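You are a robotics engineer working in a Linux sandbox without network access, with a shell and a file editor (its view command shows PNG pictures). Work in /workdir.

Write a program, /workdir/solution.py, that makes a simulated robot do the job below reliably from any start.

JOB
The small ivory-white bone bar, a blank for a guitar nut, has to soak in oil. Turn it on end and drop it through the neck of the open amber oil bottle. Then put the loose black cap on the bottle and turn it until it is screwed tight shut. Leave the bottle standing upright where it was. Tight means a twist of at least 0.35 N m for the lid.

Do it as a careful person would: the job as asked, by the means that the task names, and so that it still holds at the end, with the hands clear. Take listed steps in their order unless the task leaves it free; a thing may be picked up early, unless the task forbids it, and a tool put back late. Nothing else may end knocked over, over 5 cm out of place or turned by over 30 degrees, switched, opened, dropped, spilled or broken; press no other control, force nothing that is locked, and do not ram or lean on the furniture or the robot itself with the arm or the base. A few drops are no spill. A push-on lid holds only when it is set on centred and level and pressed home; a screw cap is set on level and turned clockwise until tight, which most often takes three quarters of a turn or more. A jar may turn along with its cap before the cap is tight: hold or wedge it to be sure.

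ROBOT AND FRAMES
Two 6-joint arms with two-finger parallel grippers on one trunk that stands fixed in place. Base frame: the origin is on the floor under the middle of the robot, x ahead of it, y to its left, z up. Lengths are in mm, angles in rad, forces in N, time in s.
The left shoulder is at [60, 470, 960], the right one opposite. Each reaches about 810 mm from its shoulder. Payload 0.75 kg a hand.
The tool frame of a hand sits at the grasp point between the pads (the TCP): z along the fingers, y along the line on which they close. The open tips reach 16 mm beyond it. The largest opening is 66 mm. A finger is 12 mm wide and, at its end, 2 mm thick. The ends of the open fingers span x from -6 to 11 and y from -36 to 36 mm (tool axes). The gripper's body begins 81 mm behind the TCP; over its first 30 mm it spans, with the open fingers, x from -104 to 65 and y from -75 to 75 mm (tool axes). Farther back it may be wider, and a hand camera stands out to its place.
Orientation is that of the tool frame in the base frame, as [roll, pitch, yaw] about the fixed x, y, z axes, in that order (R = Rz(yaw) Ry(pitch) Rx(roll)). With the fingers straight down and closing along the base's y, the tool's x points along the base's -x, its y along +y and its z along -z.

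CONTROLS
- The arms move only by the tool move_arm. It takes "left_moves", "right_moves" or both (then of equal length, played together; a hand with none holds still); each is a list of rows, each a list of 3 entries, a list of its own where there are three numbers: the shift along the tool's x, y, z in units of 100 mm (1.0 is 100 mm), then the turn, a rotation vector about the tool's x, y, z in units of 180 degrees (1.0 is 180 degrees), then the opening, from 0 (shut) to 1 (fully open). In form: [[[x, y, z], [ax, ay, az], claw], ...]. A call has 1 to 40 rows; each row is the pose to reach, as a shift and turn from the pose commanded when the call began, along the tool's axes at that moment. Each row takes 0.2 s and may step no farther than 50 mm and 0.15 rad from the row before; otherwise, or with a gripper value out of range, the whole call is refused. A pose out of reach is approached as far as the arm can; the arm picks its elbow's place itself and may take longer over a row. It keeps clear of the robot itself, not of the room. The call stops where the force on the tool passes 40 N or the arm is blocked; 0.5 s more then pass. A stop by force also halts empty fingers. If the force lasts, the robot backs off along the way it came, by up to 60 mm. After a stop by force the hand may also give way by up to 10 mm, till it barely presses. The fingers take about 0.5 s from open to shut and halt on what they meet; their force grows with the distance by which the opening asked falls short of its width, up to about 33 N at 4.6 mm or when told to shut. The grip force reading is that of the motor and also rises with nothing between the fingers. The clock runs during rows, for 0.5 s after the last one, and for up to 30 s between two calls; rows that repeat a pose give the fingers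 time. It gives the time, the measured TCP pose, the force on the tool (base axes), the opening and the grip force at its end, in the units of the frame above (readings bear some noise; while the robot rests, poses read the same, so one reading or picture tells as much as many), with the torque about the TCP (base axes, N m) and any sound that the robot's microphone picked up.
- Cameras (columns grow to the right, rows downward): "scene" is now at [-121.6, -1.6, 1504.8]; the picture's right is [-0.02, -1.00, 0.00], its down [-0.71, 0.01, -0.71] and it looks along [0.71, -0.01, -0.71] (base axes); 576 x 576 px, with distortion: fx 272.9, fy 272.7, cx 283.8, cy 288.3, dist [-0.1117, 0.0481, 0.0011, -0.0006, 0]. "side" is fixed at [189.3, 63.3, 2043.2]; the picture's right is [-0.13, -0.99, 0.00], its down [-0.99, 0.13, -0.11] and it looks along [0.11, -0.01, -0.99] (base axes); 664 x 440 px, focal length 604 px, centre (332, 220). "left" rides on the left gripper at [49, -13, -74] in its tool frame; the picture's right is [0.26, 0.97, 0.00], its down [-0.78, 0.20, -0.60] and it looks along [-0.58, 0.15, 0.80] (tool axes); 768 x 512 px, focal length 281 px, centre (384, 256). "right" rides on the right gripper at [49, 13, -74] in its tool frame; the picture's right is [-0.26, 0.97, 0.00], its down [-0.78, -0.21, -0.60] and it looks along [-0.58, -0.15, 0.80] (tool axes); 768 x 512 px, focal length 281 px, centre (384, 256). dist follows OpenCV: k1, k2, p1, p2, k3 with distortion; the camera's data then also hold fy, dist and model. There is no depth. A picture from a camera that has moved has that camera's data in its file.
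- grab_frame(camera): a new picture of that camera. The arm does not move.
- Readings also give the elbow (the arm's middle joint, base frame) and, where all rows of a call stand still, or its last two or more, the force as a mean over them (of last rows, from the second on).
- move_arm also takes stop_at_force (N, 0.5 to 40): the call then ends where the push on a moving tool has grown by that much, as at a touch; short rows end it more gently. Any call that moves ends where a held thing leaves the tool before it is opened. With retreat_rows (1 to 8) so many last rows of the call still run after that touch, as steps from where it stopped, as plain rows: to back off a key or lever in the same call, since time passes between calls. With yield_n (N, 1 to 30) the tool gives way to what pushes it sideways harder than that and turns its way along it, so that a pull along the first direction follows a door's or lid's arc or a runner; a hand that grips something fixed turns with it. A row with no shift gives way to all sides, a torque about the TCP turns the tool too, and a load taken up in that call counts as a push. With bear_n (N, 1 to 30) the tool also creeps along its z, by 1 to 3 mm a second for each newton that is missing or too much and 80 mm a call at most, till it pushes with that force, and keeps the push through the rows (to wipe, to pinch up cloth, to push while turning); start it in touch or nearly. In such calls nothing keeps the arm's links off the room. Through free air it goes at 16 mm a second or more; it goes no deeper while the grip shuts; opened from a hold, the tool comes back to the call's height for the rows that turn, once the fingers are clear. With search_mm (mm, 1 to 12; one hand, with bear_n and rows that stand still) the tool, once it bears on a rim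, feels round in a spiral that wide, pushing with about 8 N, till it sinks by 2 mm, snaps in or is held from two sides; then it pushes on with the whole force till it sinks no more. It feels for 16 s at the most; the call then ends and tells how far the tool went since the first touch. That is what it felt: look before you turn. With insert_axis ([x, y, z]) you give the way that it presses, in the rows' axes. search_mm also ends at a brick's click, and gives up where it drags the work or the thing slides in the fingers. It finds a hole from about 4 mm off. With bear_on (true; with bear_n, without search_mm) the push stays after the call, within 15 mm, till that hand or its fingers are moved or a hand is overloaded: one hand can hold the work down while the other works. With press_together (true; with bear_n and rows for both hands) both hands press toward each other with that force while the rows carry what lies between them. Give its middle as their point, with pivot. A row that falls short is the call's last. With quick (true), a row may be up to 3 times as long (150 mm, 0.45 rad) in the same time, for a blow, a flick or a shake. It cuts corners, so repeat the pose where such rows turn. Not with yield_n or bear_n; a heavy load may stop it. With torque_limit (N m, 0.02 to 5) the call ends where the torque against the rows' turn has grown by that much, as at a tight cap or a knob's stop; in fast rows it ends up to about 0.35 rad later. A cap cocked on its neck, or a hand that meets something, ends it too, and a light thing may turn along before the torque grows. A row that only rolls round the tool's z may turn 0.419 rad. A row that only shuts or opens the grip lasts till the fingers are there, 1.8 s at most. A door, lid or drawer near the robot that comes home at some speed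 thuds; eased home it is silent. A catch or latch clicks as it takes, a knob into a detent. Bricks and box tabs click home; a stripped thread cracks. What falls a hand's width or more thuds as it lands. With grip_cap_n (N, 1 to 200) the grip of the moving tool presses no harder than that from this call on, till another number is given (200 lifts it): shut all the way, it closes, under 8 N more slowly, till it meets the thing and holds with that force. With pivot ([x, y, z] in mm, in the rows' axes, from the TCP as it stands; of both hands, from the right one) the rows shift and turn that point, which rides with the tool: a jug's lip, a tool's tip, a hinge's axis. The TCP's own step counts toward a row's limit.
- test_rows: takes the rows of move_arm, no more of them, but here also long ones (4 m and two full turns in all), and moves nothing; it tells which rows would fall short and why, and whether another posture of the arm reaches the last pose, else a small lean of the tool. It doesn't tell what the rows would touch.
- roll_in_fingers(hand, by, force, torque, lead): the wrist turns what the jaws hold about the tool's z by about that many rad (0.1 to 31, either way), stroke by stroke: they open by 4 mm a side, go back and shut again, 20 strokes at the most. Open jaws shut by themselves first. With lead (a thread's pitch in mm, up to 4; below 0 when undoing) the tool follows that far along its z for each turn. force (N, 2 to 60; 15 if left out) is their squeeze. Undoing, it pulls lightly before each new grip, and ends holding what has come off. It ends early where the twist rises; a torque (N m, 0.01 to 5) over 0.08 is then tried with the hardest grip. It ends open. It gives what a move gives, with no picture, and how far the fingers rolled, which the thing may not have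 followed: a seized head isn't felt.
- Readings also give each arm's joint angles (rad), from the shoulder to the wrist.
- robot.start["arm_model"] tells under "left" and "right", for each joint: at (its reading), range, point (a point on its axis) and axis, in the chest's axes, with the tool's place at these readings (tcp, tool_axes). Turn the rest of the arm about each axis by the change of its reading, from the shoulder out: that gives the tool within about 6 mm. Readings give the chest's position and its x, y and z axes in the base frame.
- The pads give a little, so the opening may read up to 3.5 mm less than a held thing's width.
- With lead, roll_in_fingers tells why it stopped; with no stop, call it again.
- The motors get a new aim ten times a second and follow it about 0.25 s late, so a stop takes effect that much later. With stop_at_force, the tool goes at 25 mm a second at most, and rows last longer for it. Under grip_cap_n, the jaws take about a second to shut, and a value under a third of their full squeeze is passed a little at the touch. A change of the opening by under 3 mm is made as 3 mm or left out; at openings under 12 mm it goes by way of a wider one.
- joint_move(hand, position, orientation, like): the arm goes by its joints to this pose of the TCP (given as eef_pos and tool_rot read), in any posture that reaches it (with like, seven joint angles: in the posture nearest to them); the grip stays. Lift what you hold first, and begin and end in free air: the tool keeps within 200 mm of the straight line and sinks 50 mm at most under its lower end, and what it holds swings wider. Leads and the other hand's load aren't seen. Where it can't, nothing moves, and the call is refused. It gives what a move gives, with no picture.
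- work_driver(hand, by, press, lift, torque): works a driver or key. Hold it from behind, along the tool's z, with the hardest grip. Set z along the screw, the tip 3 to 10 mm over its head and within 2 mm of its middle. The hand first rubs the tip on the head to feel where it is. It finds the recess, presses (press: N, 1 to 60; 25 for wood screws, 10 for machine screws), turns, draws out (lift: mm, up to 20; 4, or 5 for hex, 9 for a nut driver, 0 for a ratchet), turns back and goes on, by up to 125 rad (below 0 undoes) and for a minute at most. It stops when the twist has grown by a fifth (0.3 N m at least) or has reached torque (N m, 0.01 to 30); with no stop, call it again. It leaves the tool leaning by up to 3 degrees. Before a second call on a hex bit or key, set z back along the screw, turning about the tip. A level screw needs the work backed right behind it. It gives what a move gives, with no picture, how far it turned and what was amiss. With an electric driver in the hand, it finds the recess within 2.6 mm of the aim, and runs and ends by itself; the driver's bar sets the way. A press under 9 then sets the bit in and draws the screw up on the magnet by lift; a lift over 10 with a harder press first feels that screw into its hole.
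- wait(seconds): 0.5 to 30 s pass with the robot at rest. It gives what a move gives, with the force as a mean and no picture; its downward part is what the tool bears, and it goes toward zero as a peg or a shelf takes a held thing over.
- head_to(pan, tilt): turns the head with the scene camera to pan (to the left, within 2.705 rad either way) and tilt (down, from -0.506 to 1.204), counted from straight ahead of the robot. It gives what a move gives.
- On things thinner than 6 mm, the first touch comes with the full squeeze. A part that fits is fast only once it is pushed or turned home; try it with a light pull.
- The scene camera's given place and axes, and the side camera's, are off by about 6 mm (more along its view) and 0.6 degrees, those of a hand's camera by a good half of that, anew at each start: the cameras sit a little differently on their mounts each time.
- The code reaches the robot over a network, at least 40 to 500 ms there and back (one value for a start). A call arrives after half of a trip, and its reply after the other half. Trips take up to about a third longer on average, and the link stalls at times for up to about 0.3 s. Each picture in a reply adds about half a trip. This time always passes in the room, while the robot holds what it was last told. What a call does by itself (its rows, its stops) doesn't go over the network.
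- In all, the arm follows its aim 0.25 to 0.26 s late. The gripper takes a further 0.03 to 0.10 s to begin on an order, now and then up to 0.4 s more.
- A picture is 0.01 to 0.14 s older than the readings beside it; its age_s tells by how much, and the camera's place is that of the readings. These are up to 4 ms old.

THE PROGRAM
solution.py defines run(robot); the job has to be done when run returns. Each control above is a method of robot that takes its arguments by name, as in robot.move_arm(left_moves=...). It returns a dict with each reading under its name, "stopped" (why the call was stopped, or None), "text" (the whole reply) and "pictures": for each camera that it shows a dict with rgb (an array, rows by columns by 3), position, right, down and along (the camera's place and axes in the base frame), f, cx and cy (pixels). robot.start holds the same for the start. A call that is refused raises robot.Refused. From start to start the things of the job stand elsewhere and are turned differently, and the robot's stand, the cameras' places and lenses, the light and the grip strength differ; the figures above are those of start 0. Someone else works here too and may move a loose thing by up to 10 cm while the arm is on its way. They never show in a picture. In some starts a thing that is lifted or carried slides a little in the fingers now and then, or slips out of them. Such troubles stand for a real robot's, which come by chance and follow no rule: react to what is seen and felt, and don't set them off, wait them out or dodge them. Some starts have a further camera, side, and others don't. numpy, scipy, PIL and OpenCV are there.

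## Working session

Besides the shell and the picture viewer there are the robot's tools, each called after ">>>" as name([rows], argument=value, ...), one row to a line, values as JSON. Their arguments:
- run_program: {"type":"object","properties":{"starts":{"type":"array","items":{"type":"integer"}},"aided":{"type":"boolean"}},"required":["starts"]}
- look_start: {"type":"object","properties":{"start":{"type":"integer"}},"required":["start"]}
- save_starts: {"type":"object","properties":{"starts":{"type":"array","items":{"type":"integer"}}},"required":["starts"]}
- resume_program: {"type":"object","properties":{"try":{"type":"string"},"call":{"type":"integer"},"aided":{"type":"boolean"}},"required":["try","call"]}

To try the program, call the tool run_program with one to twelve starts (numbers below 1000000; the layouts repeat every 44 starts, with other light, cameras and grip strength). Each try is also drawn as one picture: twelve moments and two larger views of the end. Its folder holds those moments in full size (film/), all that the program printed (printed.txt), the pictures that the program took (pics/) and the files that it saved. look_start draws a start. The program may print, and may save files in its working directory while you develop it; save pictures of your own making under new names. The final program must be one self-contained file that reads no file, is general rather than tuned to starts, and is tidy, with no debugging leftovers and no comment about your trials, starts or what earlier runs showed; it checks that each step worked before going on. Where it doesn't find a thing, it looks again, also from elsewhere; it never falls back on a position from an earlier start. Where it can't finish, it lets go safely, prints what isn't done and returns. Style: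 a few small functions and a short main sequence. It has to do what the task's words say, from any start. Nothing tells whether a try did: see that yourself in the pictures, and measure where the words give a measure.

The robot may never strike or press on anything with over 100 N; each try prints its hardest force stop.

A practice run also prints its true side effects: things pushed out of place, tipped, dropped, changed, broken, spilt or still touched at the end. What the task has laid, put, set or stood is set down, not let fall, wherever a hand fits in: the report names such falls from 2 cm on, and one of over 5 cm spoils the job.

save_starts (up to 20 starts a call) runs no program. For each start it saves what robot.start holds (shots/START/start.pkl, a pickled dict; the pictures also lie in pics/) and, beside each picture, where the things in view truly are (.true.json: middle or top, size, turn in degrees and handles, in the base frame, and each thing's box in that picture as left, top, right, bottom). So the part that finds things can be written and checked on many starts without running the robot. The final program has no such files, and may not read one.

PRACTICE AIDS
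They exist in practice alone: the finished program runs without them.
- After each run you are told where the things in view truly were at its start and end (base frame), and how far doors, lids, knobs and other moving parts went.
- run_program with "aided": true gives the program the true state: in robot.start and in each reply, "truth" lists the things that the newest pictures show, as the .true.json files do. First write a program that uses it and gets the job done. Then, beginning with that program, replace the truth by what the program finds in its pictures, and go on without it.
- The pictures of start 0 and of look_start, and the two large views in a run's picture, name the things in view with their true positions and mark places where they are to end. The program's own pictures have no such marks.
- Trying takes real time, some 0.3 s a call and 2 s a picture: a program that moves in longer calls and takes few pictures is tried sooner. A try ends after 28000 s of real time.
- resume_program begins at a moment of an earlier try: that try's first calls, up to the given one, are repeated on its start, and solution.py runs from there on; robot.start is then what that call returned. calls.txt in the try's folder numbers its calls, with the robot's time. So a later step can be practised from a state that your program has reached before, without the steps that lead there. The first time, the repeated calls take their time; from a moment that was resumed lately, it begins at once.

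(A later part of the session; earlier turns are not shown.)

View /workdir/pics/m.png

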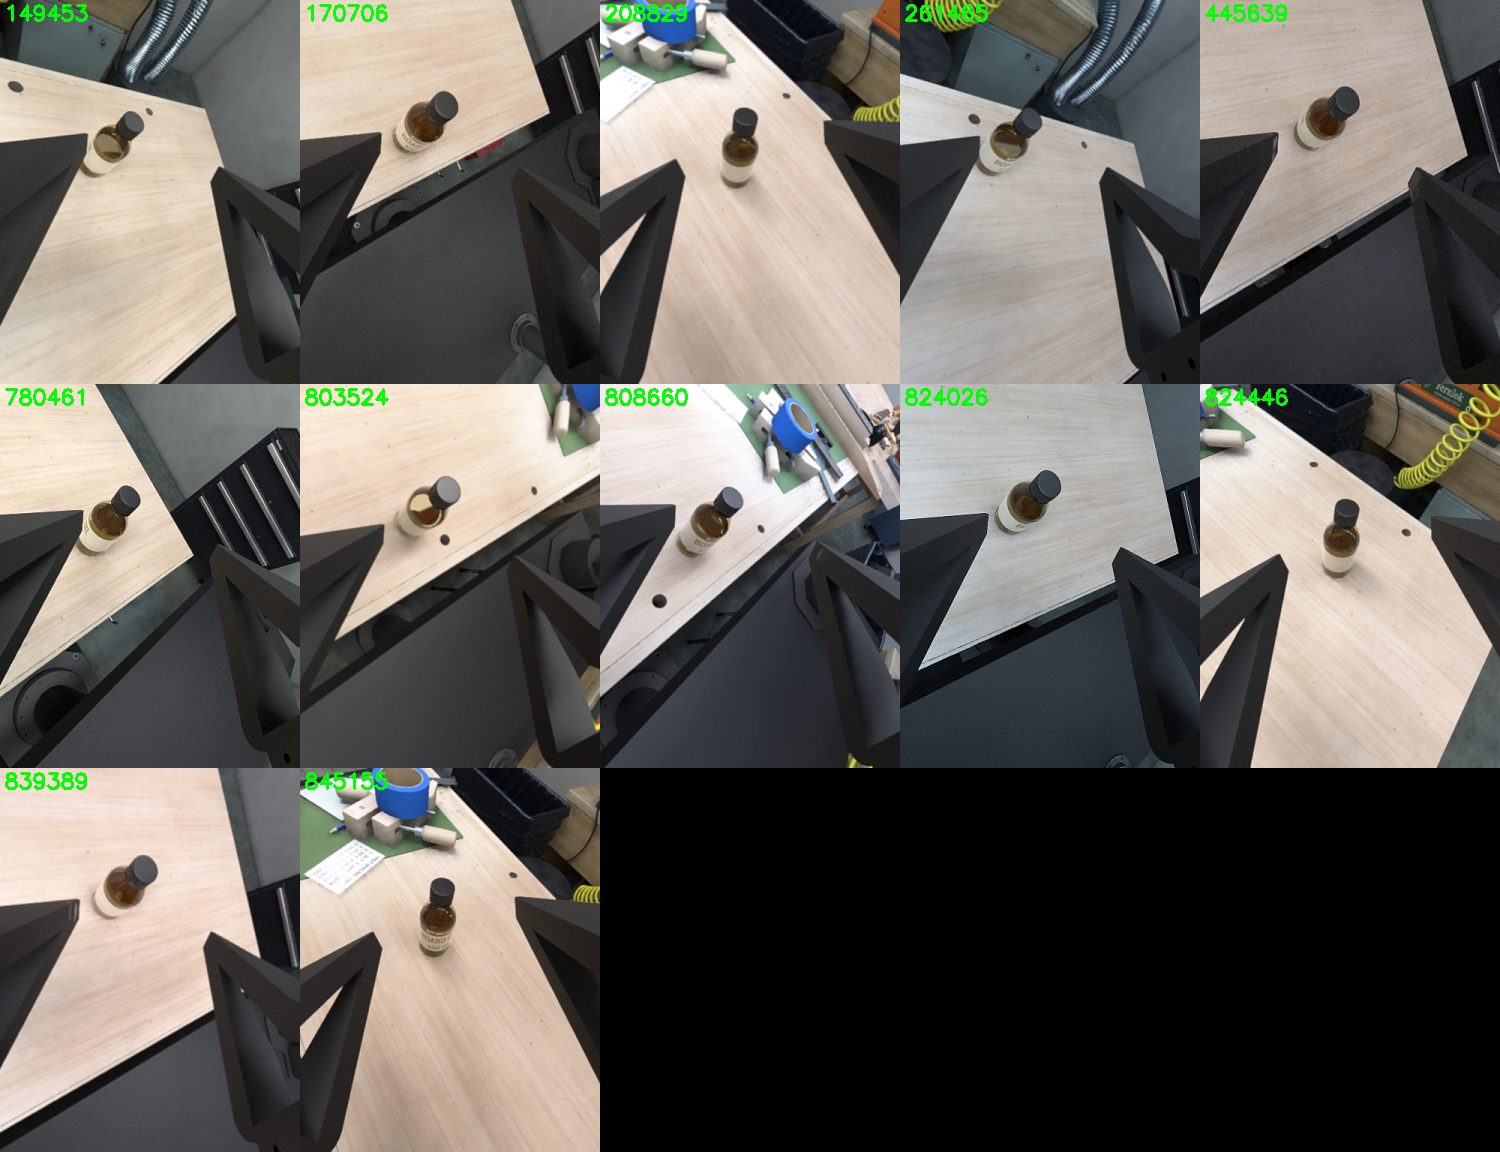

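```bash
cd /workdir && cut -c1-170 runs/036_start808660/calls.txt | sed -n 1,200p | awk '{print}' | head -210 | cut -c1-110; ls runs/036_start808660/pics | head -100 | tr '\n' ' '
```

```text
1 3.4 s move_arm
2 4.2 s move_arm
3 5.0 s joint_move
4 8.2 s move_arm
5 9.3 s wait
6 9.3 s grab_frame
7 10.8 s move_arm
8 11.8 s wait
9 11.9 s grab_frame
10 15.2 s move_arm
11 16.2 s wait
12 16.3 s grab_frame
13 21.0 s move_arm
14 22.7 s move_arm
15 23.8 s wait
16 23.9 s grab_frame
17 25.3 s move_arm
18 26.4 s wait
19 26.4 s grab_frame
20 29.0 s move_arm
21 30.1 s wait
22 30.1 s grab_frame
23 32.0 s move_arm
24 32.8 s move_arm
25 33.8 s wait
26 33.9 s grab_frame
27 36.0 s move_arm
28 37.0 s wait
29 37.1 s grab_frame
30 39.0 s move_arm
31 39.7 s move_arm
32 40.8 s wait
33 40.9 s grab_frame
34 43.1 s move_arm
35 43.9 s move_arm
36 45.0 s wait
37 45.0 s grab_frame
38 47.7 s move_arm
39 48.8 s wait
40 48.9 s grab_frame
41 53.6 s move_arm
42 54.9 s move_arm
43 55.7 s joint_move
44 58.9 s move_arm
45 60.0 s wait
46 60.0 s grab_frame
47 61.5 s move_arm
48 62.6 s wait
49 62.6 s grab_frame
50 65.9 s move_arm
51 67.0 s wait
52 67.0 s grab_frame
53 71.7 s move_arm
54 73.7 s move_arm
55 74.8 s wait
56 74.8 s grab_frame
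57 76.4 s move_arm
58 77.4 s wait
59 77.5 s grab_frame
60 80.2 s move_arm
61 80.9 s move_arm
62 82.0 s wait
63 82.0 s grab_frame
64 83.9 s move_arm
65 85.0 s wait
66 85.0 s grab_frame
67 87.1 s move_arm
68 88.1 s wait
69 88.2 s grab_frame
70 90.0 s move_arm
71 90.8 s move_arm
72 91.9 s wait
73 91.9 s grab_frame
74 94.2 s move_arm
75 95.3 s wait
76 95.3 s grab_frame
77 97.8 s move_arm
78 98.8 s wait
79 98.9 s grab_frame
80 103.7 s move_arm
81 104.9 s move_arm
82 105.7 s joint_move
83 140.2 s move_arm
84 144.9 s move_arm
85 146.6 s move_arm
86 147.7 s wait
87 147.8 s grab_frame
88 148.9 s move_arm
89 153.5 s move_arm
90 155.7 s move_arm
91 156.8 s wait
92 156.8 s grab_frame
93 158.9 s move_arm
94 159.7 s move_arm
95 163.2 s move_arm
96 164.6 s move_arm
97 165.3 s move_arm
98 170.0 s move_arm
99 174.6 s move_arm
100 176.8 s move_arm
101 178.8 s move_arm
102 179.6 s move_arm
103 183.3 s move_arm
104 185.1 s move_arm
105 187.5 s move_arm
106 192.0 s move_arm
107 194.8 s move_arm
108 195.6 s move_arm
109 196.4 s joint_move
110 199.7 s move_arm
111 202.4 s move_arm
112 203.5 s wait
113 203.6 s grab_frame
114 205.0 s move_arm
115 205.7 s move_arm
116 206.9 s move_arm
117 207.7 s move_arm
118 208.5 s move_arm
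119 250.2 s move_arm
120 251.2 s move_arm
121 251.9 s joint_move
122 253.2 s move_arm
123 256.5 s move_arm
124 258.3 s move_arm
125 261.3 s move_arm
126 264.7 s move_arm
127 265.5 s joint_move
128 270.2 s move_arm
129 271.6 s move_arm
130 272.3 s move_arm
131 273.4 s wait
132 273.4 s grab_frame
133 275.5 s move_arm
134 276.3 s move_arm
135 277.3 s wait
136 277.4 s grab_frame
137 279.3 s move_arm
138 280.4 s wait
139 280.4 s grab_frame
140 282.8 s move_arm
141 283.8 s wait
142 283.9 s grab_frame
143 286.6 s move_arm
144 287.6 s wait
145 287.7 s grab_frame
146 292.5 s move_arm
147 293.8 s move_arm
148 294.6 s joint_move
149 299.2 s move_arm
150 300.4 s move_arm
151 301.5 s wait
152 301.5 s grab_frame
153 303.6 s move_arm
154 304.4 s move_arm
155 305.4 s wait
156 305.5 s grab_frame
157 307.6 s move_arm
158 308.7 s wait
159 308.7 s grab_frame
160 311.0 s move_arm
161 311.8 s move_arm
162 312.8 s wait
163 312.9 s grab_frame
164 315.4 s move_arm
165 316.4 s wait
166 316.5 s grab_frame
167 321.2 s move_arm
168 322.3 s move_arm
169 323.1 s joint_move
170 330.6 s move_arm
171 335.2 s move_arm
172 337.8 s move_arm
173 338.8 s wait
174 338.9 s grab_frame
175 340.5 s move_arm
176 341.3 s move_arm
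177 342.4 s move_arm
178 343.3 s move_arm
179 344.3 s move_arm
180 382.8 s move_arm
181 384.2 s move_arm
182 385.6 s move_arm
183 388.6 s move_arm
184 392.2 s move_arm
185 394.2 s move_arm
186 398.8 s move_arm
187 403.4 s move_arm
188 405.1 s move_arm
189 405.9 s move_arm
190 406.7 s move_arm
191 407.7 s wait
192 407.8 s grab_frame
193 409.4 s move_arm
194 410.2 s move_arm
195 411.0 s move_arm
196 412.9 s move_arm
197 414.3 s move_arm
198 415.4 s wait
199 415.4 s grab_frame
200 416.6 s move_arm
000_left.json 000_left.png 000_right.json 000_right.png 000_scene.json 000_scene.png 000_side.json 000_side.png 007_left.json 007_left.png 011_left.json 011_left.png 015_left.json 015_left.png 020_left.json 020_left.png 023_left.json 023_left.png 027_left.json 027_left.png 031_left.json 031_left.png 035_left.json 035_left.png 039_left.json 039_left.png 044_left.json 044_left.png 048_left.json 048_left.png 056_right.json 056_right.png 059_right.json 059_right.png 063_right.json 063_right.png 068_right.json 068_right.png 072_right.json 072_right.png 076_right.json 076_right.png 080_right.json 080_right.png 083_right.json 083_right.png 088_right.json 088_right.png 092_right.json 092_right.png 095_right.json 095_right.png 106_left.json 106_left.png 112_left.json 112_left.png 137_right.json 137_right.png 159_left.json 159_left.png 163_left.json 163_left.png 167_left.json 167_left.png 170_left.json 170_left.png 173_left.json 173_left.png 181_right.json 181_right.png 185_right.json 185_right.png 188_right.json 188_right.png 193_right.json 193_right.png 196_right.json 196_right.png 205_right.json 205_right.png 225_left.json 225_left.png 232_left.json 232_left.png 237_left.json 237_left.png 249_right.json 249_right.png 269_left.json 269_left.png 271_right.json 271_right.png 286_left.json 286_left.png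 287_left.json 287_left.png 289_right.json 289_right.png 304_left.json 304_left.png 
```

View /workdir/runs/036_start808660/film.png

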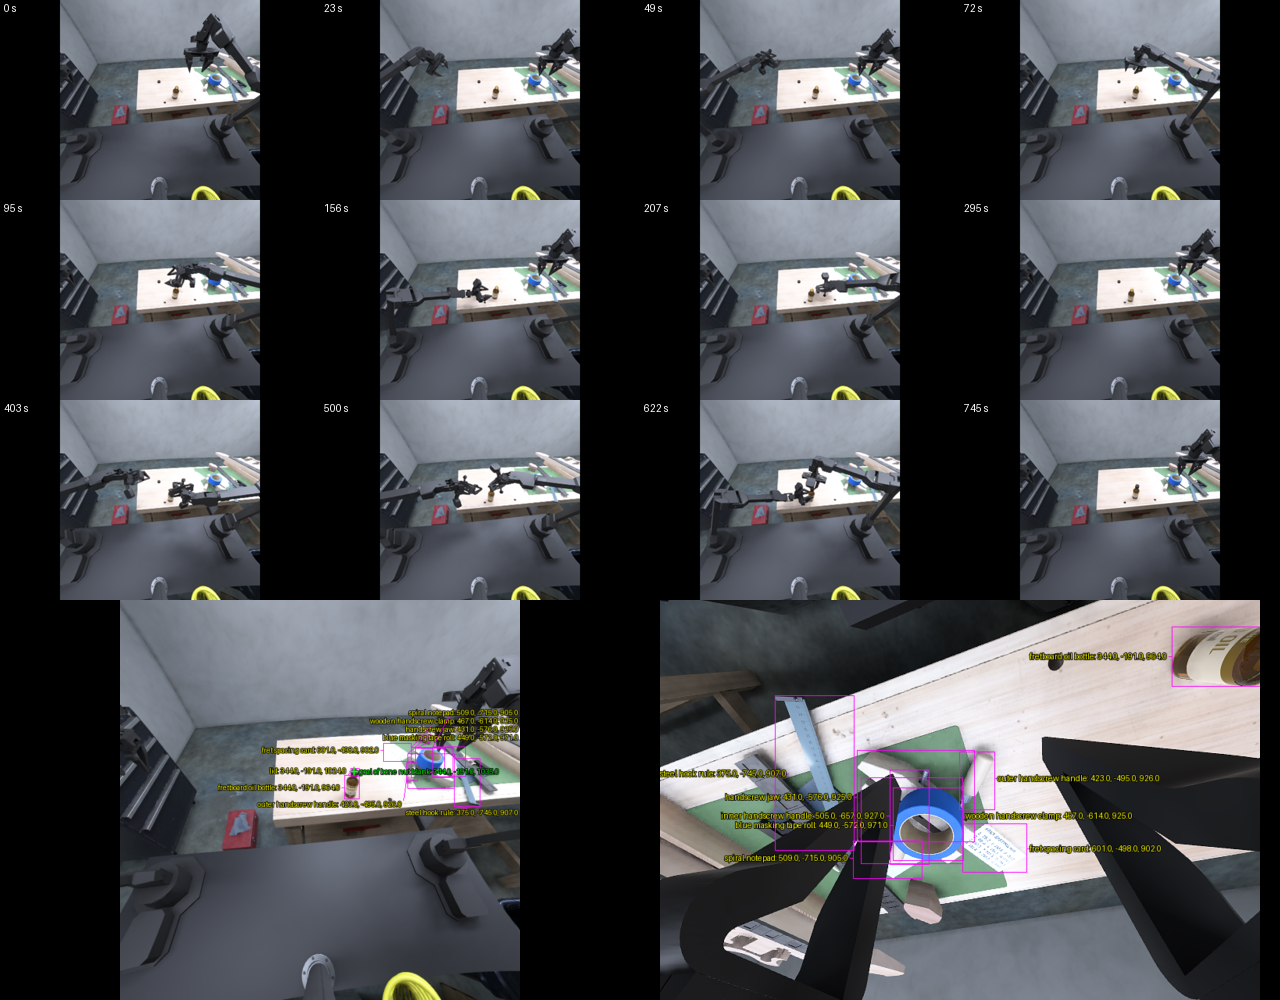

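```bash
cd /workdir && ls src && cat src/f_*.py | head -420
```

```text
a_geom.py
b_kin.py
c_view.py
d_see.py
e_arm.py
f_plan.py
g_job.py


# ---------------------------------------------------------------- choosing poses

def cheapest(options, what):
    best = min(options, key=lambda option: option[0], default=(np.inf,))
    if best[0] == np.inf:
        raise Failed(f"found no way to {what}")
    return best


def strain(arm, T):
    """How badly T suits the arm: far stretched, with a straight wrist, or near the ends of its joints."""
    try:
        q, stretch = np.abs(arm.joints_for(T)), arm.stretch(T)
    except Failed:
        return np.inf
    cost = (max(stretch - 480, 0) ** 2 + max(270 - stretch, 0) ** 2) / 500 if stretch < 585 else np.inf
    return cost + q[3] + 60 * max(0.3 - q[4], 0) + 60 * max(q[3] - 2.7, q[5] - 2.8, 0)


def effort(arm, T, balls):
    """What it costs to come down to T: strain, and nearness to the bench and to the balls."""
    cost = strain(arm, T)
    if cost == np.inf:
        return cost
    gap = min(clearance(shifted(T, height * Z), balls) for height in range(0, 150, 25))
    gap = min(gap, apply(T, BODY_CORNERS)[:, 2].min() - BENCH)
    return cost + max(25 - gap, 0) ** 2 / 20 if gap > 5 else np.inf


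def pinch(point, heading, pitch, gap):
    """The tool pose with the fingertips round point, and their lowest corner gap above the bench."""
    R = aim(heading, pitch)
    position = point - R @ [2, 0, 12]
    position[2] = BENCH + gap + 16 * np.cos(pitch) + 6 * np.sin(pitch)
    return frame(R, position)


def bar_grasps(bar, _arm):
    """Ways to take the bar by one end: cost, tool pose, and the pose of its other end in the tool.

    With a skew, the fingers turn the bar as they shut.
    """
    middle, gap = apply(bar.pose, Z * bar.patch[0] / 2), bar.patch[0] - 8
    for end, pitch, skew in itertools.product((1, -1), np.arange(10, 55, 8) * DEG, np.arange(-3, 4) * 17 * DEG):
        along, hold = end * bar.pose[:3, 0], 13 - 4 * abs(skew)
        heading, point = np.arctan2(along[1], along[0]), middle - hold * along
        foot = frame(rot(Z, heading) @ rot(Y, -np.pi / 2), middle + 22 * along)
        yield (130 * abs(skew) ** 3 + 6 * abs(pitch - 0.6), pinch(point, heading + skew, pitch, gap),
               inv(pinch(point, heading, pitch, gap)) @ foot)


def cap_grasps(cap, arm):
    """Ways to take the cap: cost, tool pose, and the pose of its underside in the tool."""
    centre = cap.pose[:3, 3]
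    for pitch, turn in itertools.product(np.arange(0, 60, 8) * DEG, np.arange(-6, 7) * 20 * DEG):
        heading = arm.bearing(centre) + turn
        T = pinch(centre + 3 * np.sin(pitch) * rot(Z, heading) @ X, heading, pitch, 3)
        yield 6 * pitch + abs(turn), T, inv(T) @ frame(rot(Z, heading), centre)


def bottle_grasp(arm, point, turn=0.3, pitch=1.3):
    return frame(aim(arm.bearing(point) + turn, pitch), np.r_[point[:2], BENCH + 60]) @ frame(p=-4 * Z)


def over_mouth(bottle, turn, height):
    return frame(rot(Z, turn), bottle.pose[:3, 3] + (RIM + height) * Z)


def turn_over_mouth(arm, foot, bottle):
    """How best to turn a held thing over the bottle, so that the other hand sees it from the side: cost, turn."""
    sight = rot(Z, arm.other.bearing(bottle.pose[:3, 3])) @ X
    poses = {turn: over_mouth(bottle, turn, 15) @ inv(foot) for turn in np.arange(24) * 15 * DEG}
    return min((strain(arm, T) + 15 * (T[:3, 0] @ sight) ** 2 + 15 * (T[:3, 2] @ sight) ** 2, turn)
               for turn, T in poses.items())


def lookout(arm, point, heading=None):
    """Joint angles at which the hand's camera looks down at point, if possible along heading or against it."""
    options = []
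    for turn, roll, pitch in itertools.product(np.arange(-3, 4) * 15 * DEG, (2.7, -2.7, np.pi), (1.05, 0.8)):
        way = arm.bearing(point) + turn
        R = aim(way, pitch, roll)
        for distance in (140, 190):
            T = frame(R, point - distance * R[:, 2])
            cost = 0 if heading is None else 30 * np.sin(way - heading) ** 2 - 20 * pitch
            options.append((cost + strain(arm, T) + abs(turn) + distance / 20, T))
    return arm.joints_for(cheapest(options, "look there")[1])
```

```bash
cd /workdir && cat src/g_job.py
```

```text
# ---------------------------------------------------------------- the two arms and the bench

# Stations of a hand, from its shoulder: bearing (degrees), radius, height, pitch and roll (degrees).
CALIBRATION_STATIONS = [(45, 400, 1100, 0, 0), (52, 490, 1100, 25, 0), (58, 490, 1100, 25, -85), (36, 490, 1100, 25, 85),
                        (45, 400, 1100, 0, 100), (45, 500, 1100, 20, 160)]
SEARCH_STATIONS = [(25, 560, 1125, 52, 160), (47, 590, 1125, 52, 160), (66, 560, 1125, 52, 160), (55, 440, 1125, 52, 160),
                   (40, 620, 1140, 65, 160)]


class Cell:
    """Both arms and what is known of the things on the bench."""

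    def __init__(self, robot):
        left, right = self.arms = [Arm(robot, name) for name in ("left", "right")]
        left.other, right.other = right, left
        self.bottle, self.bar, self.cap = bottle_shape(), bar_shape(), cap_shape()
        self.bench = None
        self.origins = {}                       # for each hand that has held the bottle, where it first took it
        self.swings = itertools.cycle((0, 6, -6))

    @property
    def things(self):
        """The things that are still loose on the bench."""
        return [thing for thing in (self.bottle, self.bar, self.cap) if thing]

    def balls(self, but=None):
        return balls_of(*(thing for thing in self.things if thing is not but))

    def tour(self, stations):
        """Pictures from the stations, by one hand after the other; each tour is swung a little to another side."""
        views, swing = [], next(self.swings)
        for arm in self.arms:
            arm.other.park()
            for bearing, radius, height, pitch, roll in stations:
                heading = arm.sign * (bearing + swing) * DEG
                position = np.r_[arm.shoulder[:2], height] + radius * rot(Z, heading) @ X
                T = frame(aim(heading, pitch * DEG, arm.sign * roll * DEG), position)
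                arm.travel(arm.ik(T))
                views.append(arm.look())
        self.arms[1].park()
        return views

    def survey(self):
        """Calibrates the arms, and finds the bench and the things on it."""
        views = self.tour(CALIBRATION_STATIONS + SEARCH_STATIONS)
        spots, counts = calibrate(self.arms, views)
        if min(counts) < 7:
            raise Failed("too little of the bench was seen to calibrate the arms")
        self.bench = bench_map(spots)
        for arm in self.arms:
            arm.clear = shrunk(np.any([view.pale for view in views if view.arm is arm], 0), 2)
        self.search_all(views)

    def confirm(self, thing, views, pose):
        """Whether the views show the thing near pose; if so, that is its pose from now on."""
        pose, score = settle(views, thing.parts, pose, ON_BENCH[thing is not self.bar:])
        if score > thing.least:
            thing.pose = pose
        return score > thing.least

    def search(self, thing, views):
        """Whether the views show the thing, where it was last seen or anywhere else on the bench."""
        last, thing.pose = [] if thing.pose is None else [thing.pose], None
        return any(self.confirm(thing, views, pose) for pose in itertools.chain(last, candidates(thing, views, self.bench)))

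    def find_capped(self, views):
        """Whether the views show the bottle with its cap on; if so, the two are one thing from now on."""
        capped = replace(self.bottle, parts=CAPPED)
        if self.search(capped, views):
            self.bottle, self.cap = capped, None
        return self.cap is None

    def search_all(self, views):
        if self.cap and not self.bar:
            self.find_capped(views)
        for thing in self.things:
            if not self.search(thing, views) and thing is self.bar:
                self.bar = bar_shape(14 - thing.patch[0])
                self.search(self.bar, views)

    def on_bench(self, point, margin):
        i, j = ((point[:2] - MAP_ORIGIN) / MAP_STEP).astype(int)
        n = int(margin / MAP_STEP)
        return min(i, j) >= n and self.bench[j - n:j + n + 1, i - n:i + n + 1].all()

    def check(self, thing, *arms):
        """Measures the thing anew from where these hands are. Returns their views."""
        for _ in range(2):
            views = [arm.look() for arm in arms]
            if self.confirm(thing, views, thing.pose):
                return views
        raise Failed(f"the {thing.name} is no longer where it was")

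    def place_of(self, thing):
        if thing.pose is None:
            raise Failed(f"the {thing.name} was not found")
        return thing.pose[:3, 3]


# ---------------------------------------------------------------- the bottle

def work_place(cell):
    """Where one hand can hold the bottle while the other comes straight down on it: the holder and the place."""
    now, balls, options = cell.place_of(cell.bottle), cell.balls(but=cell.bottle), []
    for holder, x, y in itertools.product(cell.arms, range(270, 520, 15), range(-300, 301, 15)):
        place, turner = np.array([x, y, BENCH]), holder.other
        if cell.on_bench(place, 45):
            cost = strain(turner, frame(aim(turner.bearing(place), 0), place + (RIM + 15) * Z))
            cost += 2 * strain(holder, bottle_grasp(holder, now)) + strain(holder, bottle_grasp(holder, place))
            room = norm(balls[:, :2] - place[:2], axis=1).min()
            options.append((cost + norm(place - now) / 60 + max(130 - room, 0) ** 2 / 150, holder, place))
    return cheapest(options, "place the bottle for both hands")[1:]


def way_round(cell, holder, start, end):
    """Points from start to end that keep the bottle on the bench and clear of the other things."""
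    balls, options = cell.balls(but=cell.bottle), []
    for dx, dy in itertools.product(range(-150, 151, 15), repeat=2):
        corner = (start + end) / 2 + [dx, dy, 0]
        points = np.r_[np.linspace(start, corner, 25), np.linspace(corner, end, 25)[1:]]
        gaps = (cdist(points[:, :2], balls[:, :2]) - balls[:, 3]).min(1) - 24
        if cell.on_bench(corner, 30):
            cost = norm(corner - start) + norm(end - corner) + (np.maximum(18 - gaps, 0) ** 2).sum()
            options.append((cost + np.hypot(dx, dy) / 50 + 8 * strain(holder, bottle_grasp(holder, corner)), points))
    return cheapest(options, "carry the bottle")[1]


def look_at_bottle(cell, arm):
    """Measures the bottle's place with this hand's camera, if need be from other sides."""
    top = cell.place_of(cell.bottle) + RIM * Z
    arm.other.park()
    arm.opening = OPEN
    for heading in (None, arm.bearing(top) + 0.6, arm.bearing(top) - 0.6):
        arm.travel(arm.raised(lookout(arm, top, heading), HIGH))
        if cell.confirm(cell.bottle, [arm.look()], cell.bottle.pose):
            return
    raise Failed("the bottle is no longer where it was")


def hold_bottle(cell, holder, way, pitches):
    """Takes the bottle round its body, so that it can be carried along the way. Returns the grasp's turn and pitch."""
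    balls, bottle = cell.balls(but=cell.bottle), cell.bottle
    _, turn, pitch = cheapest(((max(effort(holder, bottle_grasp(holder, point, turn, pitch), balls) for point in way[::6])
                                + 3 * abs(turn) - 10 * pitch, turn, pitch)
                               for turn in np.arange(-6, 7) * 0.1 for pitch in pitches), "hold the bottle")
    look_at_bottle(cell, holder)
    T = bottle_grasp(holder, bottle.pose[:3, 3], turn, pitch)
    holder.travel(holder.joints_for(T @ frame(p=-55 * Z)))
    seen, score = settle([holder.look()], FLANKS, bottle.pose, ON_BENCH[1:])
    if score < 0.48:
        raise Failed("the bottle is no longer where it was")
    holder.glide(T @ frame(p=apply(inv(T), seen[:3, 3]) * Y))
    if not 41 < holder.grip(0) < 52:
        raise Failed("the bottle is not in the fingers")
    cell.origins.setdefault(holder, bottle.pose[:3, 3])
    return turn, pitch


def leave_bottle(holder):
    holder.let_go()
    holder.glide(holder.pose @ frame(p=-55 * Z), corrections=0)


def move_bottle(cell, holder, place):
    """Carries the bottle just above the bench and stands it at place."""
    way = way_round(cell, holder, cell.place_of(cell.bottle), place)
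    grasp = hold_bottle(cell, holder, way, (1.1, 1.2, 1.3))
    poses = [shifted(bottle_grasp(holder, point, *grasp), 12 * Z) for point in way]
    try:
        holder.glide(shifted(holder.pose, 12 * Z), 4, corrections=1)
        holder.trace(poses[1:])
        tr('carried', holder.pose[:3, 3] - poses[-1][:3, 3], holder.width); holder.look()  #DEV
    finally:
        holder.glide(shifted(holder.pose, (BENCH + 56 - holder.pose[2, 3]) * Z), 3, corrections=0)
        cell.bottle.pose = frame(p=np.r_[apply(holder.pose, 4 * Z)[:2], BENCH])
        leave_bottle(holder)


def bring_bottle(cell):
    """Sees to it that the bottle stands where both hands can work on it. Returns the hand that is to hold it."""
    holder, place = work_place(cell)
    tr('work place', holder.name, place)  #DEV
    if norm(place - cell.place_of(cell.bottle)) > 25:
        move_bottle(cell, holder, place)
    return holder


def return_bottle(cell):
    """Undoes the carries, the last one first, so that the bottle ends neither moved nor turned."""
    for holder, origin in reversed(list(cell.origins.items())):
        if norm(cell.place_of(cell.bottle) - origin) > 12:
            move_bottle(cell, holder, origin)
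        look_at_bottle(cell, holder)
        if norm(cell.place_of(cell.bottle) - origin) > 12:
            raise Failed("the bottle is not back in its place")
        del cell.origins[holder]


# ---------------------------------------------------------------- the bar and the cap

def choose_grasp(cell, thing, grasps):
    """The hand and the grasp that suit both the thing's place and the bottle's: hand, tool pose, foot."""
    cell.place_of(thing)
    balls, options, turns = cell.balls(but=thing), [], {}
    for arm in cell.arms:
        for cost, T, foot in grasps(thing, arm):
            cost += effort(arm, T, balls)
            if cost < np.inf:
                key = arm.name, round(foot[2, 2], 2)
                turns[key] = turns.get(key) or turn_over_mouth(arm, foot, cell.bottle)
                options.append((cost + turns[key][0], arm, T, foot))
    return cheapest(options, f"take the {thing.name}")[1:]


@contextmanager
def picked_up(cell, thing, grasps, widths):
    """Takes the thing and gives the hand and the thing's foot in it; lays it back if what follows fails."""
    (arm, T, foot), before = choose_grasp(cell, thing, grasps), thing.pose
    tr('pick', thing.name, arm.name, 'pitch %.0f' % (np.arccos(-T[2, 2]) / DEG))  #DEV
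    arm.other.park()
    arm.opening = OPEN
    arm.travel(arm.joints_for(shifted(T, 40 * Z)))
    cell.check(thing, arm)
    T = thing.pose @ inv(before) @ T
    arm.glide(shifted(T, 10 * Z), corrections=1)
    arm.glide(T, 4, corrections=2)
    arm.grip(0, grip_cap_n=5)
    if not widths[0] < arm.grip(0, grip_cap_n=200) < widths[1]:
        raise Failed(f"the {thing.name} is not in the fingers")
    foot = frame(p=(inv(arm.pose) @ T @ foot - foot)[:3, 3] * [1, 0, 1]) @ foot
    try:
        arm.glide(shifted(T, 40 * Z), corrections=0)
        yield arm, foot
    except Failed:
        if arm.opening == 0 and arm.grip(0) > widths[0]:
            arm.glide(shifted(arm.pose, 25 * Z), corrections=0)
            arm.other.park()
            arm.travel(arm.joints_for(shifted(T, 40 * Z)))
            arm.glide(shifted(T, 15 * Z), corrections=1)
            arm.glide(shifted(T, -2 * Z), 3, corrections=0)
        raise


def seen_in_fingers(views, thing, arm, foot):
    """The foot of the held thing in the tool as the views show it, for the thing may have slid."""
    pivot = frame(p=12 * Z)
    parts = [(apply(inv(pivot) @ foot, corners), mixes) for corners, mixes in thing.held]
    for tilt in (0, -0.6, 0.6):
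        pose = settle(views, parts, arm.pose @ pivot @ frame(rot(Y, tilt)), IN_FINGERS)[0]
        pose, score = settle(views, parts, pose, NUDGES)
        tr('in hand', (inv(foot) @ inv(arm.pose) @ pose @ inv(pivot) @ foot)[:3:2, 3], '%.0fd %.2f' % (rotvec(inv(arm.pose) @ pose)[1] / DEG, score))  #DEV
        if score > 0.5 and arm.width > 2:
            return inv(arm.pose) @ pose @ inv(pivot) @ foot
    raise Failed(f"the {thing.name} is not seen in the fingers")


def peck(arm, at_rim):
    """Lowers the hand from just above at_rim. Returns whether it sinks below."""
    arm.glide(shifted(at_rim, 4 * Z), 4, corrections=2)
    with suppress(Failed):
        arm.glide(shifted(at_rim, -10 * Z), 2, corrections=0)
    tr('PECK', (arm.pose[:3, 3] - at_rim[:3, 3]).round())  #DEV
    return arm.pose[2, 3] < at_rim[2, 3] - 4.5


def lower_onto_neck(cell, thing, arm, foot, eyes):
    """Lines the held thing up with the neck under the cameras of the hands in eyes, and lowers it. Returns its foot.

    Where it meets the rim, it is lifted and tried again a little to one side.
    """
    bottle, watcher = cell.bottle, arm.other
    turn = turn_over_mouth(arm, foot, bottle)[1]
    arm.travel(arm.joints_for(over_mouth(bottle, turn, 25) @ inv(foot)))
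    watcher.travel(lookout(watcher, apply(bottle.pose, RIM * Z), turn + np.pi / 2))
    for k in range(18):
        if k % 3 == 0:
            arm.glide(over_mouth(bottle, turn, 18) @ inv(foot), corrections=0)
            foot = seen_in_fingers(cell.check(bottle, *eyes), thing, arm, foot)
        if peck(arm, shifted(over_mouth(bottle, turn, 0) @ inv(foot), 0.5 * np.sqrt(k) * rot(Z, 2.4 * k) @ X)):
            return foot
    raise Failed(f"the {thing.name} keeps meeting the bottle's rim")


def drop_bar(cell):
    """Turns the bar on end, lets it go when its foot is seen inside the neck, and looks whether it has gone."""
    bring_bottle(cell)
    bar = cell.bar
    with picked_up(cell, bar, bar_grasps, (2, 11)) as (arm, foot):
        foot = lower_onto_neck(cell, bar, arm, foot, [arm.other])
        arm.glide(shifted(arm.pose, -6 * Z), 2, corrections=0)
        in_neck = arm.pose @ seen_in_fingers([arm.other.look()], bar, arm, foot)
        x, y, z = apply(inv(cell.bottle.pose), in_neck[:3, 3])
        tr('BAR AT', np.array([x, y, z - RIM]))  #DEV
        if np.hypot(x, y) > 7 or z > RIM - 2:
            raise Failed("the bar is not inside the neck")
        arm.let_go(25)
    arm.glide(shifted(arm.pose, 35 * Z), corrections=0)
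    if contrast(arm.other.look(), bar.held, in_neck[None], 1.8)[0] > 0.55:
        raise Failed("the bar has not fallen")
    cell.bar = None


def set_cap(cell):
    """Sets the cap level onto the neck, and looks whether it stays there."""
    if cell.cap is None:
        return
    bring_bottle(cell)
    with picked_up(cell, cell.cap, cap_grasps, (24, 29)) as (arm, foot):
        lower_onto_neck(cell, cell.cap, arm, foot, [arm.other, arm])
        arm.let_go(45)
    arm.glide(shifted(arm.pose, 40 * Z), corrections=0)
    if not cell.find_capped([arm.look(), arm.other.look()]):
        raise Failed("the cap is not seen on the bottle")


def twist_tight(turner):
    """Turns on in small steps. Returns the twist that the cap then holds."""
    twists = [0]
    while len(twists) < 14 and twists[-1] < 0.55:
        twists.append(turner.roll(0.05, 2, rest=3))
    tr('TWISTS', twists, turner.robot.last[turner.other.name + '_wrist_torque'])  #DEV
    return max(twists)


def press_down(holder):
    holder.glide(shifted(holder.pose, -6 * Z), 3, corrections=0)


def turn_cap(turner, holder):
    """Turns the cap stroke by stroke. Once a stroke has met resistance, the next grip tries the full twist."""
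    start, stiff = turner.q[5], False
    for _ in range(10):
        if not 24 < turner.grip(0) < 29:
            raise Failed("the cap is not between the fingers")
        if stiff and twist_tight(turner) > 0.45:
            return
        try:
            turner.roll(1.8 - turner.sign * (turner.q[5] - start), 18, torque_limit=0.3)
            stiff = False
        except Failed:
            stiff = True
            press_down(holder)
        tr('stroke', turner.sign * (turner.q[5] - start), turner.pose[:3, 3], holder.pose[:3, 3])  #DEV
        turner.grip(40)
        turner.roll(turner.sign * (start - turner.command[5]), 10)
    raise Failed("the cap does not get tight")


def screw_cap(cell):
    """One hand holds the bottle down on the bench while the other turns the cap till it is tight."""
    holder = bring_bottle(cell)
    turner, bottle = holder.other, cell.bottle
    hold_bottle(cell, holder, [cell.place_of(bottle)], [1.35])
    press_down(holder)
    R = aim(np.arctan2(-holder.pose[1, 2], -holder.pose[0, 2]), 0, -0.9)
    turner.opening = 40
    turner.travel(turner.joints_for(frame(R, bottle.pose[:3, 3] + (RIM + 40) * Z)))
    cell.check(bottle, turner)
    turner.glide(frame(R, bottle.pose[:3, 3] + (RIM + 8) * Z), 5)
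    turn_cap(turner, holder)
    turner.grip(40)
    turner.look()  #DEV
    turner.glide(shifted(turner.pose, 40 * Z), corrections=0)
    turner.park()
    leave_bottle(holder)
    holder.park()


# ---------------------------------------------------------------- the job

ATTEMPTS = 5


def withdraw(cell):
    """Opens both hands and takes them away, the higher one first."""
    for arm in sorted(cell.arms, key=lambda arm: -arm.pose[2, 3]):
        with suppress(Failed):
            if norm(arm.q - PARK) > 0.2:
                arm.let_go()
                arm.glide(arm.pose @ frame(p=-50 * Z), corrections=0)
        with suppress(Failed):
            arm.park()


def attempt(cell, name, step):
    """Tries a step; after a failure it clears the bench, finds the things anew and tries again."""
    for count in range(ATTEMPTS):
        try:
            if count and cell.bench is not None:
                cell.search_all(cell.tour(SEARCH_STATIONS))
            step(cell)
            return True
        except Failed as failure:
            print(f"Could not {name}: {failure}.")
            tr('FAILED', failure)  #DEV
            withdraw(cell)
    return False


def run(robot):
    cell = Cell(robot)
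    steps = {"find the things": Cell.survey, "drop the bar into the bottle": drop_bar, "put the cap on": set_cap,
             "screw the cap tight": screw_cap}
    undone = list(itertools.dropwhile(lambda name: attempt(cell, name, steps[name]), steps))
    if not attempt(cell, "stand the bottle back", return_bottle):
        undone.append("stand the bottle back")
    withdraw(cell)
    print(f"Not done: {', '.join(undone)}." if undone else "Done.")
```

```bash
cd /workdir && cat src/e_arm.py
```

```text
# ---------------------------------------------------------------- moving an arm

OPEN = 66.0
FINGERS = np.array([[(-8, 30, -20), (12, 42, 16)], [(-8, -42, -20), (12, -30, 16)],
                    [(-25, 30, -81), (27, 68, -20)], [(-25, -68, -81), (27, -30, -20)]])
BODY = np.array([[(-45, -75, -130), (65, 75, -81)], [(-104, -35, -130), (0, 35, -81)],
                 [(-45, -45, -240), (45, 45, -130)], [(36, -28, -88), (56, 28, -62)]])
BODY_CORNERS = np.concatenate([box(*part.T) for part in BODY])
HIGH = 1060.0                                   # a hand that travels keeps above this


def lowest(T):
    return min(apply(T, BODY_CORNERS)[:, 2].min(), T[2, 3] - 35)


def clearance(T, balls):
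    """The least gap between the open hand and some balls (x, y, z, radius)."""
    centres, parts = apply(inv(T), balls[:, :3])[:, None], np.r_[FINGERS, BODY]
    return (norm(centres - np.clip(centres, parts[:, 0], parts[:, 1]), axis=2) - balls[:, 3:]).min()


class Arm(Kinematics):
    """An arm that is moved by true poses."""

    def __init__(self, robot, name):
        super().__init__(robot.start, name)
        self.robot, self.opening, self.other, self.clear = robot, OPEN, None, None
        self.note(robot.start)
        self.command = self.q

    def note(self, reply):
        position, turn, joints, self.width = (reply[f"{self.name}_{key}"] for key in
                                              ("eef_pos", "tool_rot", "joint angles", "gripper_width"))
        joints = np.array(joints)[JOINTS]
        finer = self.ik(frame(Rotation.from_euler("xyz", turn).as_matrix(), position))
        self.q = finer if np.abs(finer - joints).max() < 0.03 else joints

    @property
    def pose(self):
        return self.true_pose(self.q)

    def call(self, control, **arguments):
        try:
            reply = getattr(self.robot, control)(**arguments)
        except self.robot.Refused as refusal:
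            raise Failed(f"the {self.name} arm refused to move: {refusal}")
        for arm in (self, self.other):
            arm.note(reply)
            if reply["stopped"]:                # after a stop both arms are told to stay where they are
                arm.command = arm.q + arm.lag(arm.q).mean(0)
        if reply["stopped"]:
            raise Failed(f"the {self.name} arm {reply['stopped']}")
        return reply

    def look(self):
        """A picture from where the hand is; if the bench is burnt out in it, the best of three."""
        self.call("wait", seconds=0.5)
        views = []
        while not views or len(views) < 3 and views[-1].glare > 0.08:
            views.append(View(self, self.q, self.robot.grab_frame(camera=self.name)["pictures"][self.name]))
        return min(views, key=lambda view: view.glare)

    def send(self, commands, openings, **options):
        """One call of move_arm, from the first joint command through the others."""
        steps = inv(self.fk(commands[0])) @ np.array([self.fk(q) for q in commands[1:]])
        rows = [[(step[:3, 3] / 100).tolist(), (rotvec(step) / np.pi).tolist(), float(opening / OPEN)]
                for step, opening in zip(steps, openings)]
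        self.command = commands[-1]
        return self.call("move_arm", **{f"{self.name}_moves": rows}, **options)

    def follow(self, path):
        """Moves through joint angles, each joint commanded ahead by the lag that it has in its direction."""
        at, lead, commands = self.q, self.command - self.q, [self.command]
        for q in path:
            moves = np.abs(q - at) > 0.001
            lead, at = np.where(moves, np.where(q < at, *self.lag(q)), lead), np.where(moves, q, at)
            step = inv(self.fk(commands[-1])) @ self.fk(at + lead)
            rows = int(max(norm(step[:3, 3]) / 45, norm(rotvec(step)) / 0.14)) + 1
            commands += list(np.linspace(commands[-1], at + lead, rows + 1)[1:])
        for first in range(0, len(commands) - 1, 20):
            self.send(commands[first:first + 21], [self.opening] * 20)

    def trace(self, poses):
        path = [self.joints_for(T) for T in poses]
        if np.abs(np.diff([self.q] + path, axis=0)).max() > 0.7:
            raise Failed(f"the {self.name} wrist cannot follow the way")
        self.follow(path)

    def glide(self, T, step=10, corrections=3):
        """Goes straight to T, and corrects what the soft joints have left."""
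        self.trace(between(self.pose, T, step))
        for _ in range(corrections):
            error = inv(T) @ self.pose
            if norm(error[:3, 3]) < 0.9 and norm(rotvec(error)) < 0.012:
                return
            if norm(error[:3, 3]) > 13:
                raise Failed(f"something is in the {self.name} hand's way")
            self.command = self.slack()
            self.trace([T])

    def slack(self):
        """The command nearest to the present one with which the arm presses on nothing."""
        return self.q + np.clip(self.command - self.q, *self.lag(self.q))

    def let_go(self, opening=OPEN):
        self.send([self.command, self.slack()], [self.opening])
        self.grip(opening)

    def grip(self, opening, **options):
        """Opens or shuts the fingers slowly. Returns the width that they come to."""
        steps = int(abs(opening - self.opening) / 7)
        openings = np.r_[np.linspace(self.width, opening, steps + 1)[1:], [opening] * 4]
        self.opening = opening
        self.send([self.command] * (len(openings) + 1), openings, **options)
        return self.width

    def roll(self, angle, rows, rest=0, **options):
        """Turns the last joint, clockwise as seen from the wrist. Returns the torque about the vertical."""
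        turn = np.r_[np.linspace(0, angle, rows + 1), [angle] * rest]
        commands = self.command + np.outer(turn, [0, 0, 0, 0, 0, self.sign])
        return self.send(commands, [self.opening] * (rows + rest), **options)[f"{self.name}_wrist_torque"][2]

    def raised(self, q, height):
        """q with the whole arm swung up at the shoulder till the hand is above height."""
        while lowest(self.true_pose(q)) < height and q[1] > self.limits[1, 0] + 0.1:
            q = q - [0, 0.02, 0, 0, 0, 0]
        return q

    def travel(self, q):
        """Goes up, over everything on the bench to above q, and down to it."""
        for height in HIGH + np.arange(0, 250, 20):
            start, end = self.raised(self.q, height), self.raised(q, height)
            if min(lowest(self.true_pose(way)) for way in np.linspace(start, end, 20)) > HIGH - 10:
                break
        for goal, step in ((start, 0.035), (end, 0.06), (q, 0.035)):
            rows = int(np.abs((goal - self.q) * [1, 1, 1, 0.5, 0.5, 0.5]).max() / step + 0.7)
            self.follow(np.linspace(self.q, goal, rows + 1)[1:])

    def park(self):
        """Takes the open hand out of the way. The last, absolute move makes the command known exactly again."""
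        self.opening = OPEN
        if norm(self.q - PARK) > 0.2:
            self.travel(PARK)
        if self.command is not PARK:
            self.command, T = PARK, self.fk(PARK)
            self.call("joint_move", hand=self.name, position=T[:3, 3].tolist(), like=np.insert(PARK, 2, 0).tolist(),
                      orientation=Rotation.from_matrix(T[:3, :3]).as_euler("xyz").tolist())
```

View /workdir/runs/036_start808660/pics/137_right.png

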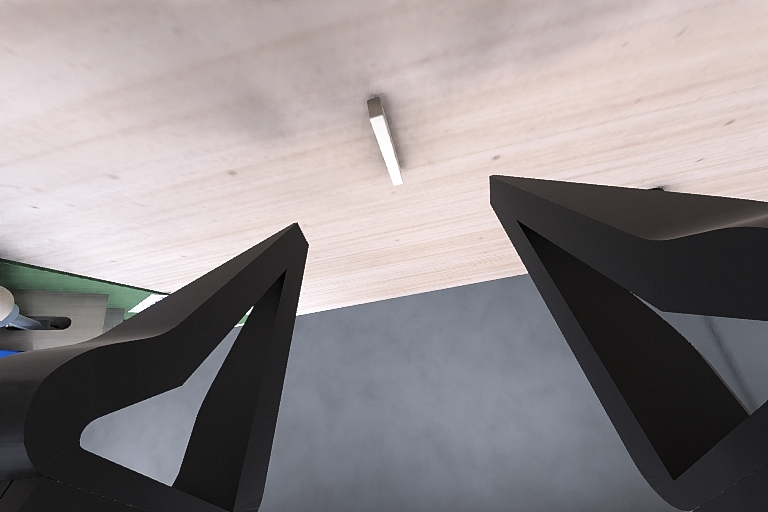

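```bash
cd /workdir; cat mk.sh; cat final.sh; cat x3.py | head -60
```

```text
#!/bin/bash
# mk.sh [nocache] [extra.py]: dev build
cd /workdir; { cat src/*.py; [ -n "$2" ] && cat $2; cat dev/shim.py; [ "$1" = nocache ] && echo "CACHE=False" || echo "CACHE=True"; } > solution.py; python3 -m py_compile solution.py
#!/bin/bash
# final build: src without the dev lines
cd /workdir; cat src/*.py | grep -v '#DEV' > solution.py; python3 -m py_compile solution.py; cp solution.py final_latest.py; wc -l solution.py


# dev: drop the held thing once on the way
import os
_DROP = {10: ('bar', 0.5), 14: ('bar', 1), 21: ('bar', 0.1), 13: ('cap', 0.5), 22: ('cap', 1)}.get(int(os.getcwd().split('start')[-1]))
_lon = lower_onto_neck
def lower_onto_neck(cell, thing, arm, foot, eyes):
    global _DROP
    if _DROP and _DROP[0] == thing.name:
        part, _DROP = _DROP[1], None
        turn = turn_over_mouth(arm, foot, cell.bottle)[1]
        q = arm.joints_for(shifted(over_mouth(cell.bottle, turn, 25), 12 * X) @ inv(foot))
        arm.travel(arm.raised(arm.q + part * (q - arm.q), HIGH) if part < 1 else q)
        arm.grip(50); arm.look(); arm.grip(0); tr('DROPPED')
    return _lon(cell, thing, arm, foot, eyes)
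```

```bash
cd /workdir && ls runs | grep -E '^03[0-4]' | tr '\n' ' '; echo; f=$(ls -d runs/034_* | head -1); ls $f; head -60 $f/printed.txt | cut -c1-200; grep -l "passed its limit" runs/*/printed.txt | head -30
```

```text
030_start10 030_start11 030_start13 030_start14 030_start15 030_start16 030_start17 030_start19 030_start21 030_start22 031_start22 032_start0 032_start10 032_start13 032_start14 032_start21 032_start22 032_start24 032_start25 032_start5 032_start7 033_start26 033_start27 033_start30 033_start31 033_start32 033_start33 033_start34 033_start35 033_start36 033_start37 034_start10 034_start24 034_start26 034_start27 034_start38 034_start39 034_start40 034_start41 034_start42 034_start43 
calls.txt
film
film.png
pics
printed.txt
solution.py
trace.txt
views.pkl
Could not drop the bar into the bottle: the bar is not seen in the fingers.
Done.
runs/036_start808660/printed.txt
```

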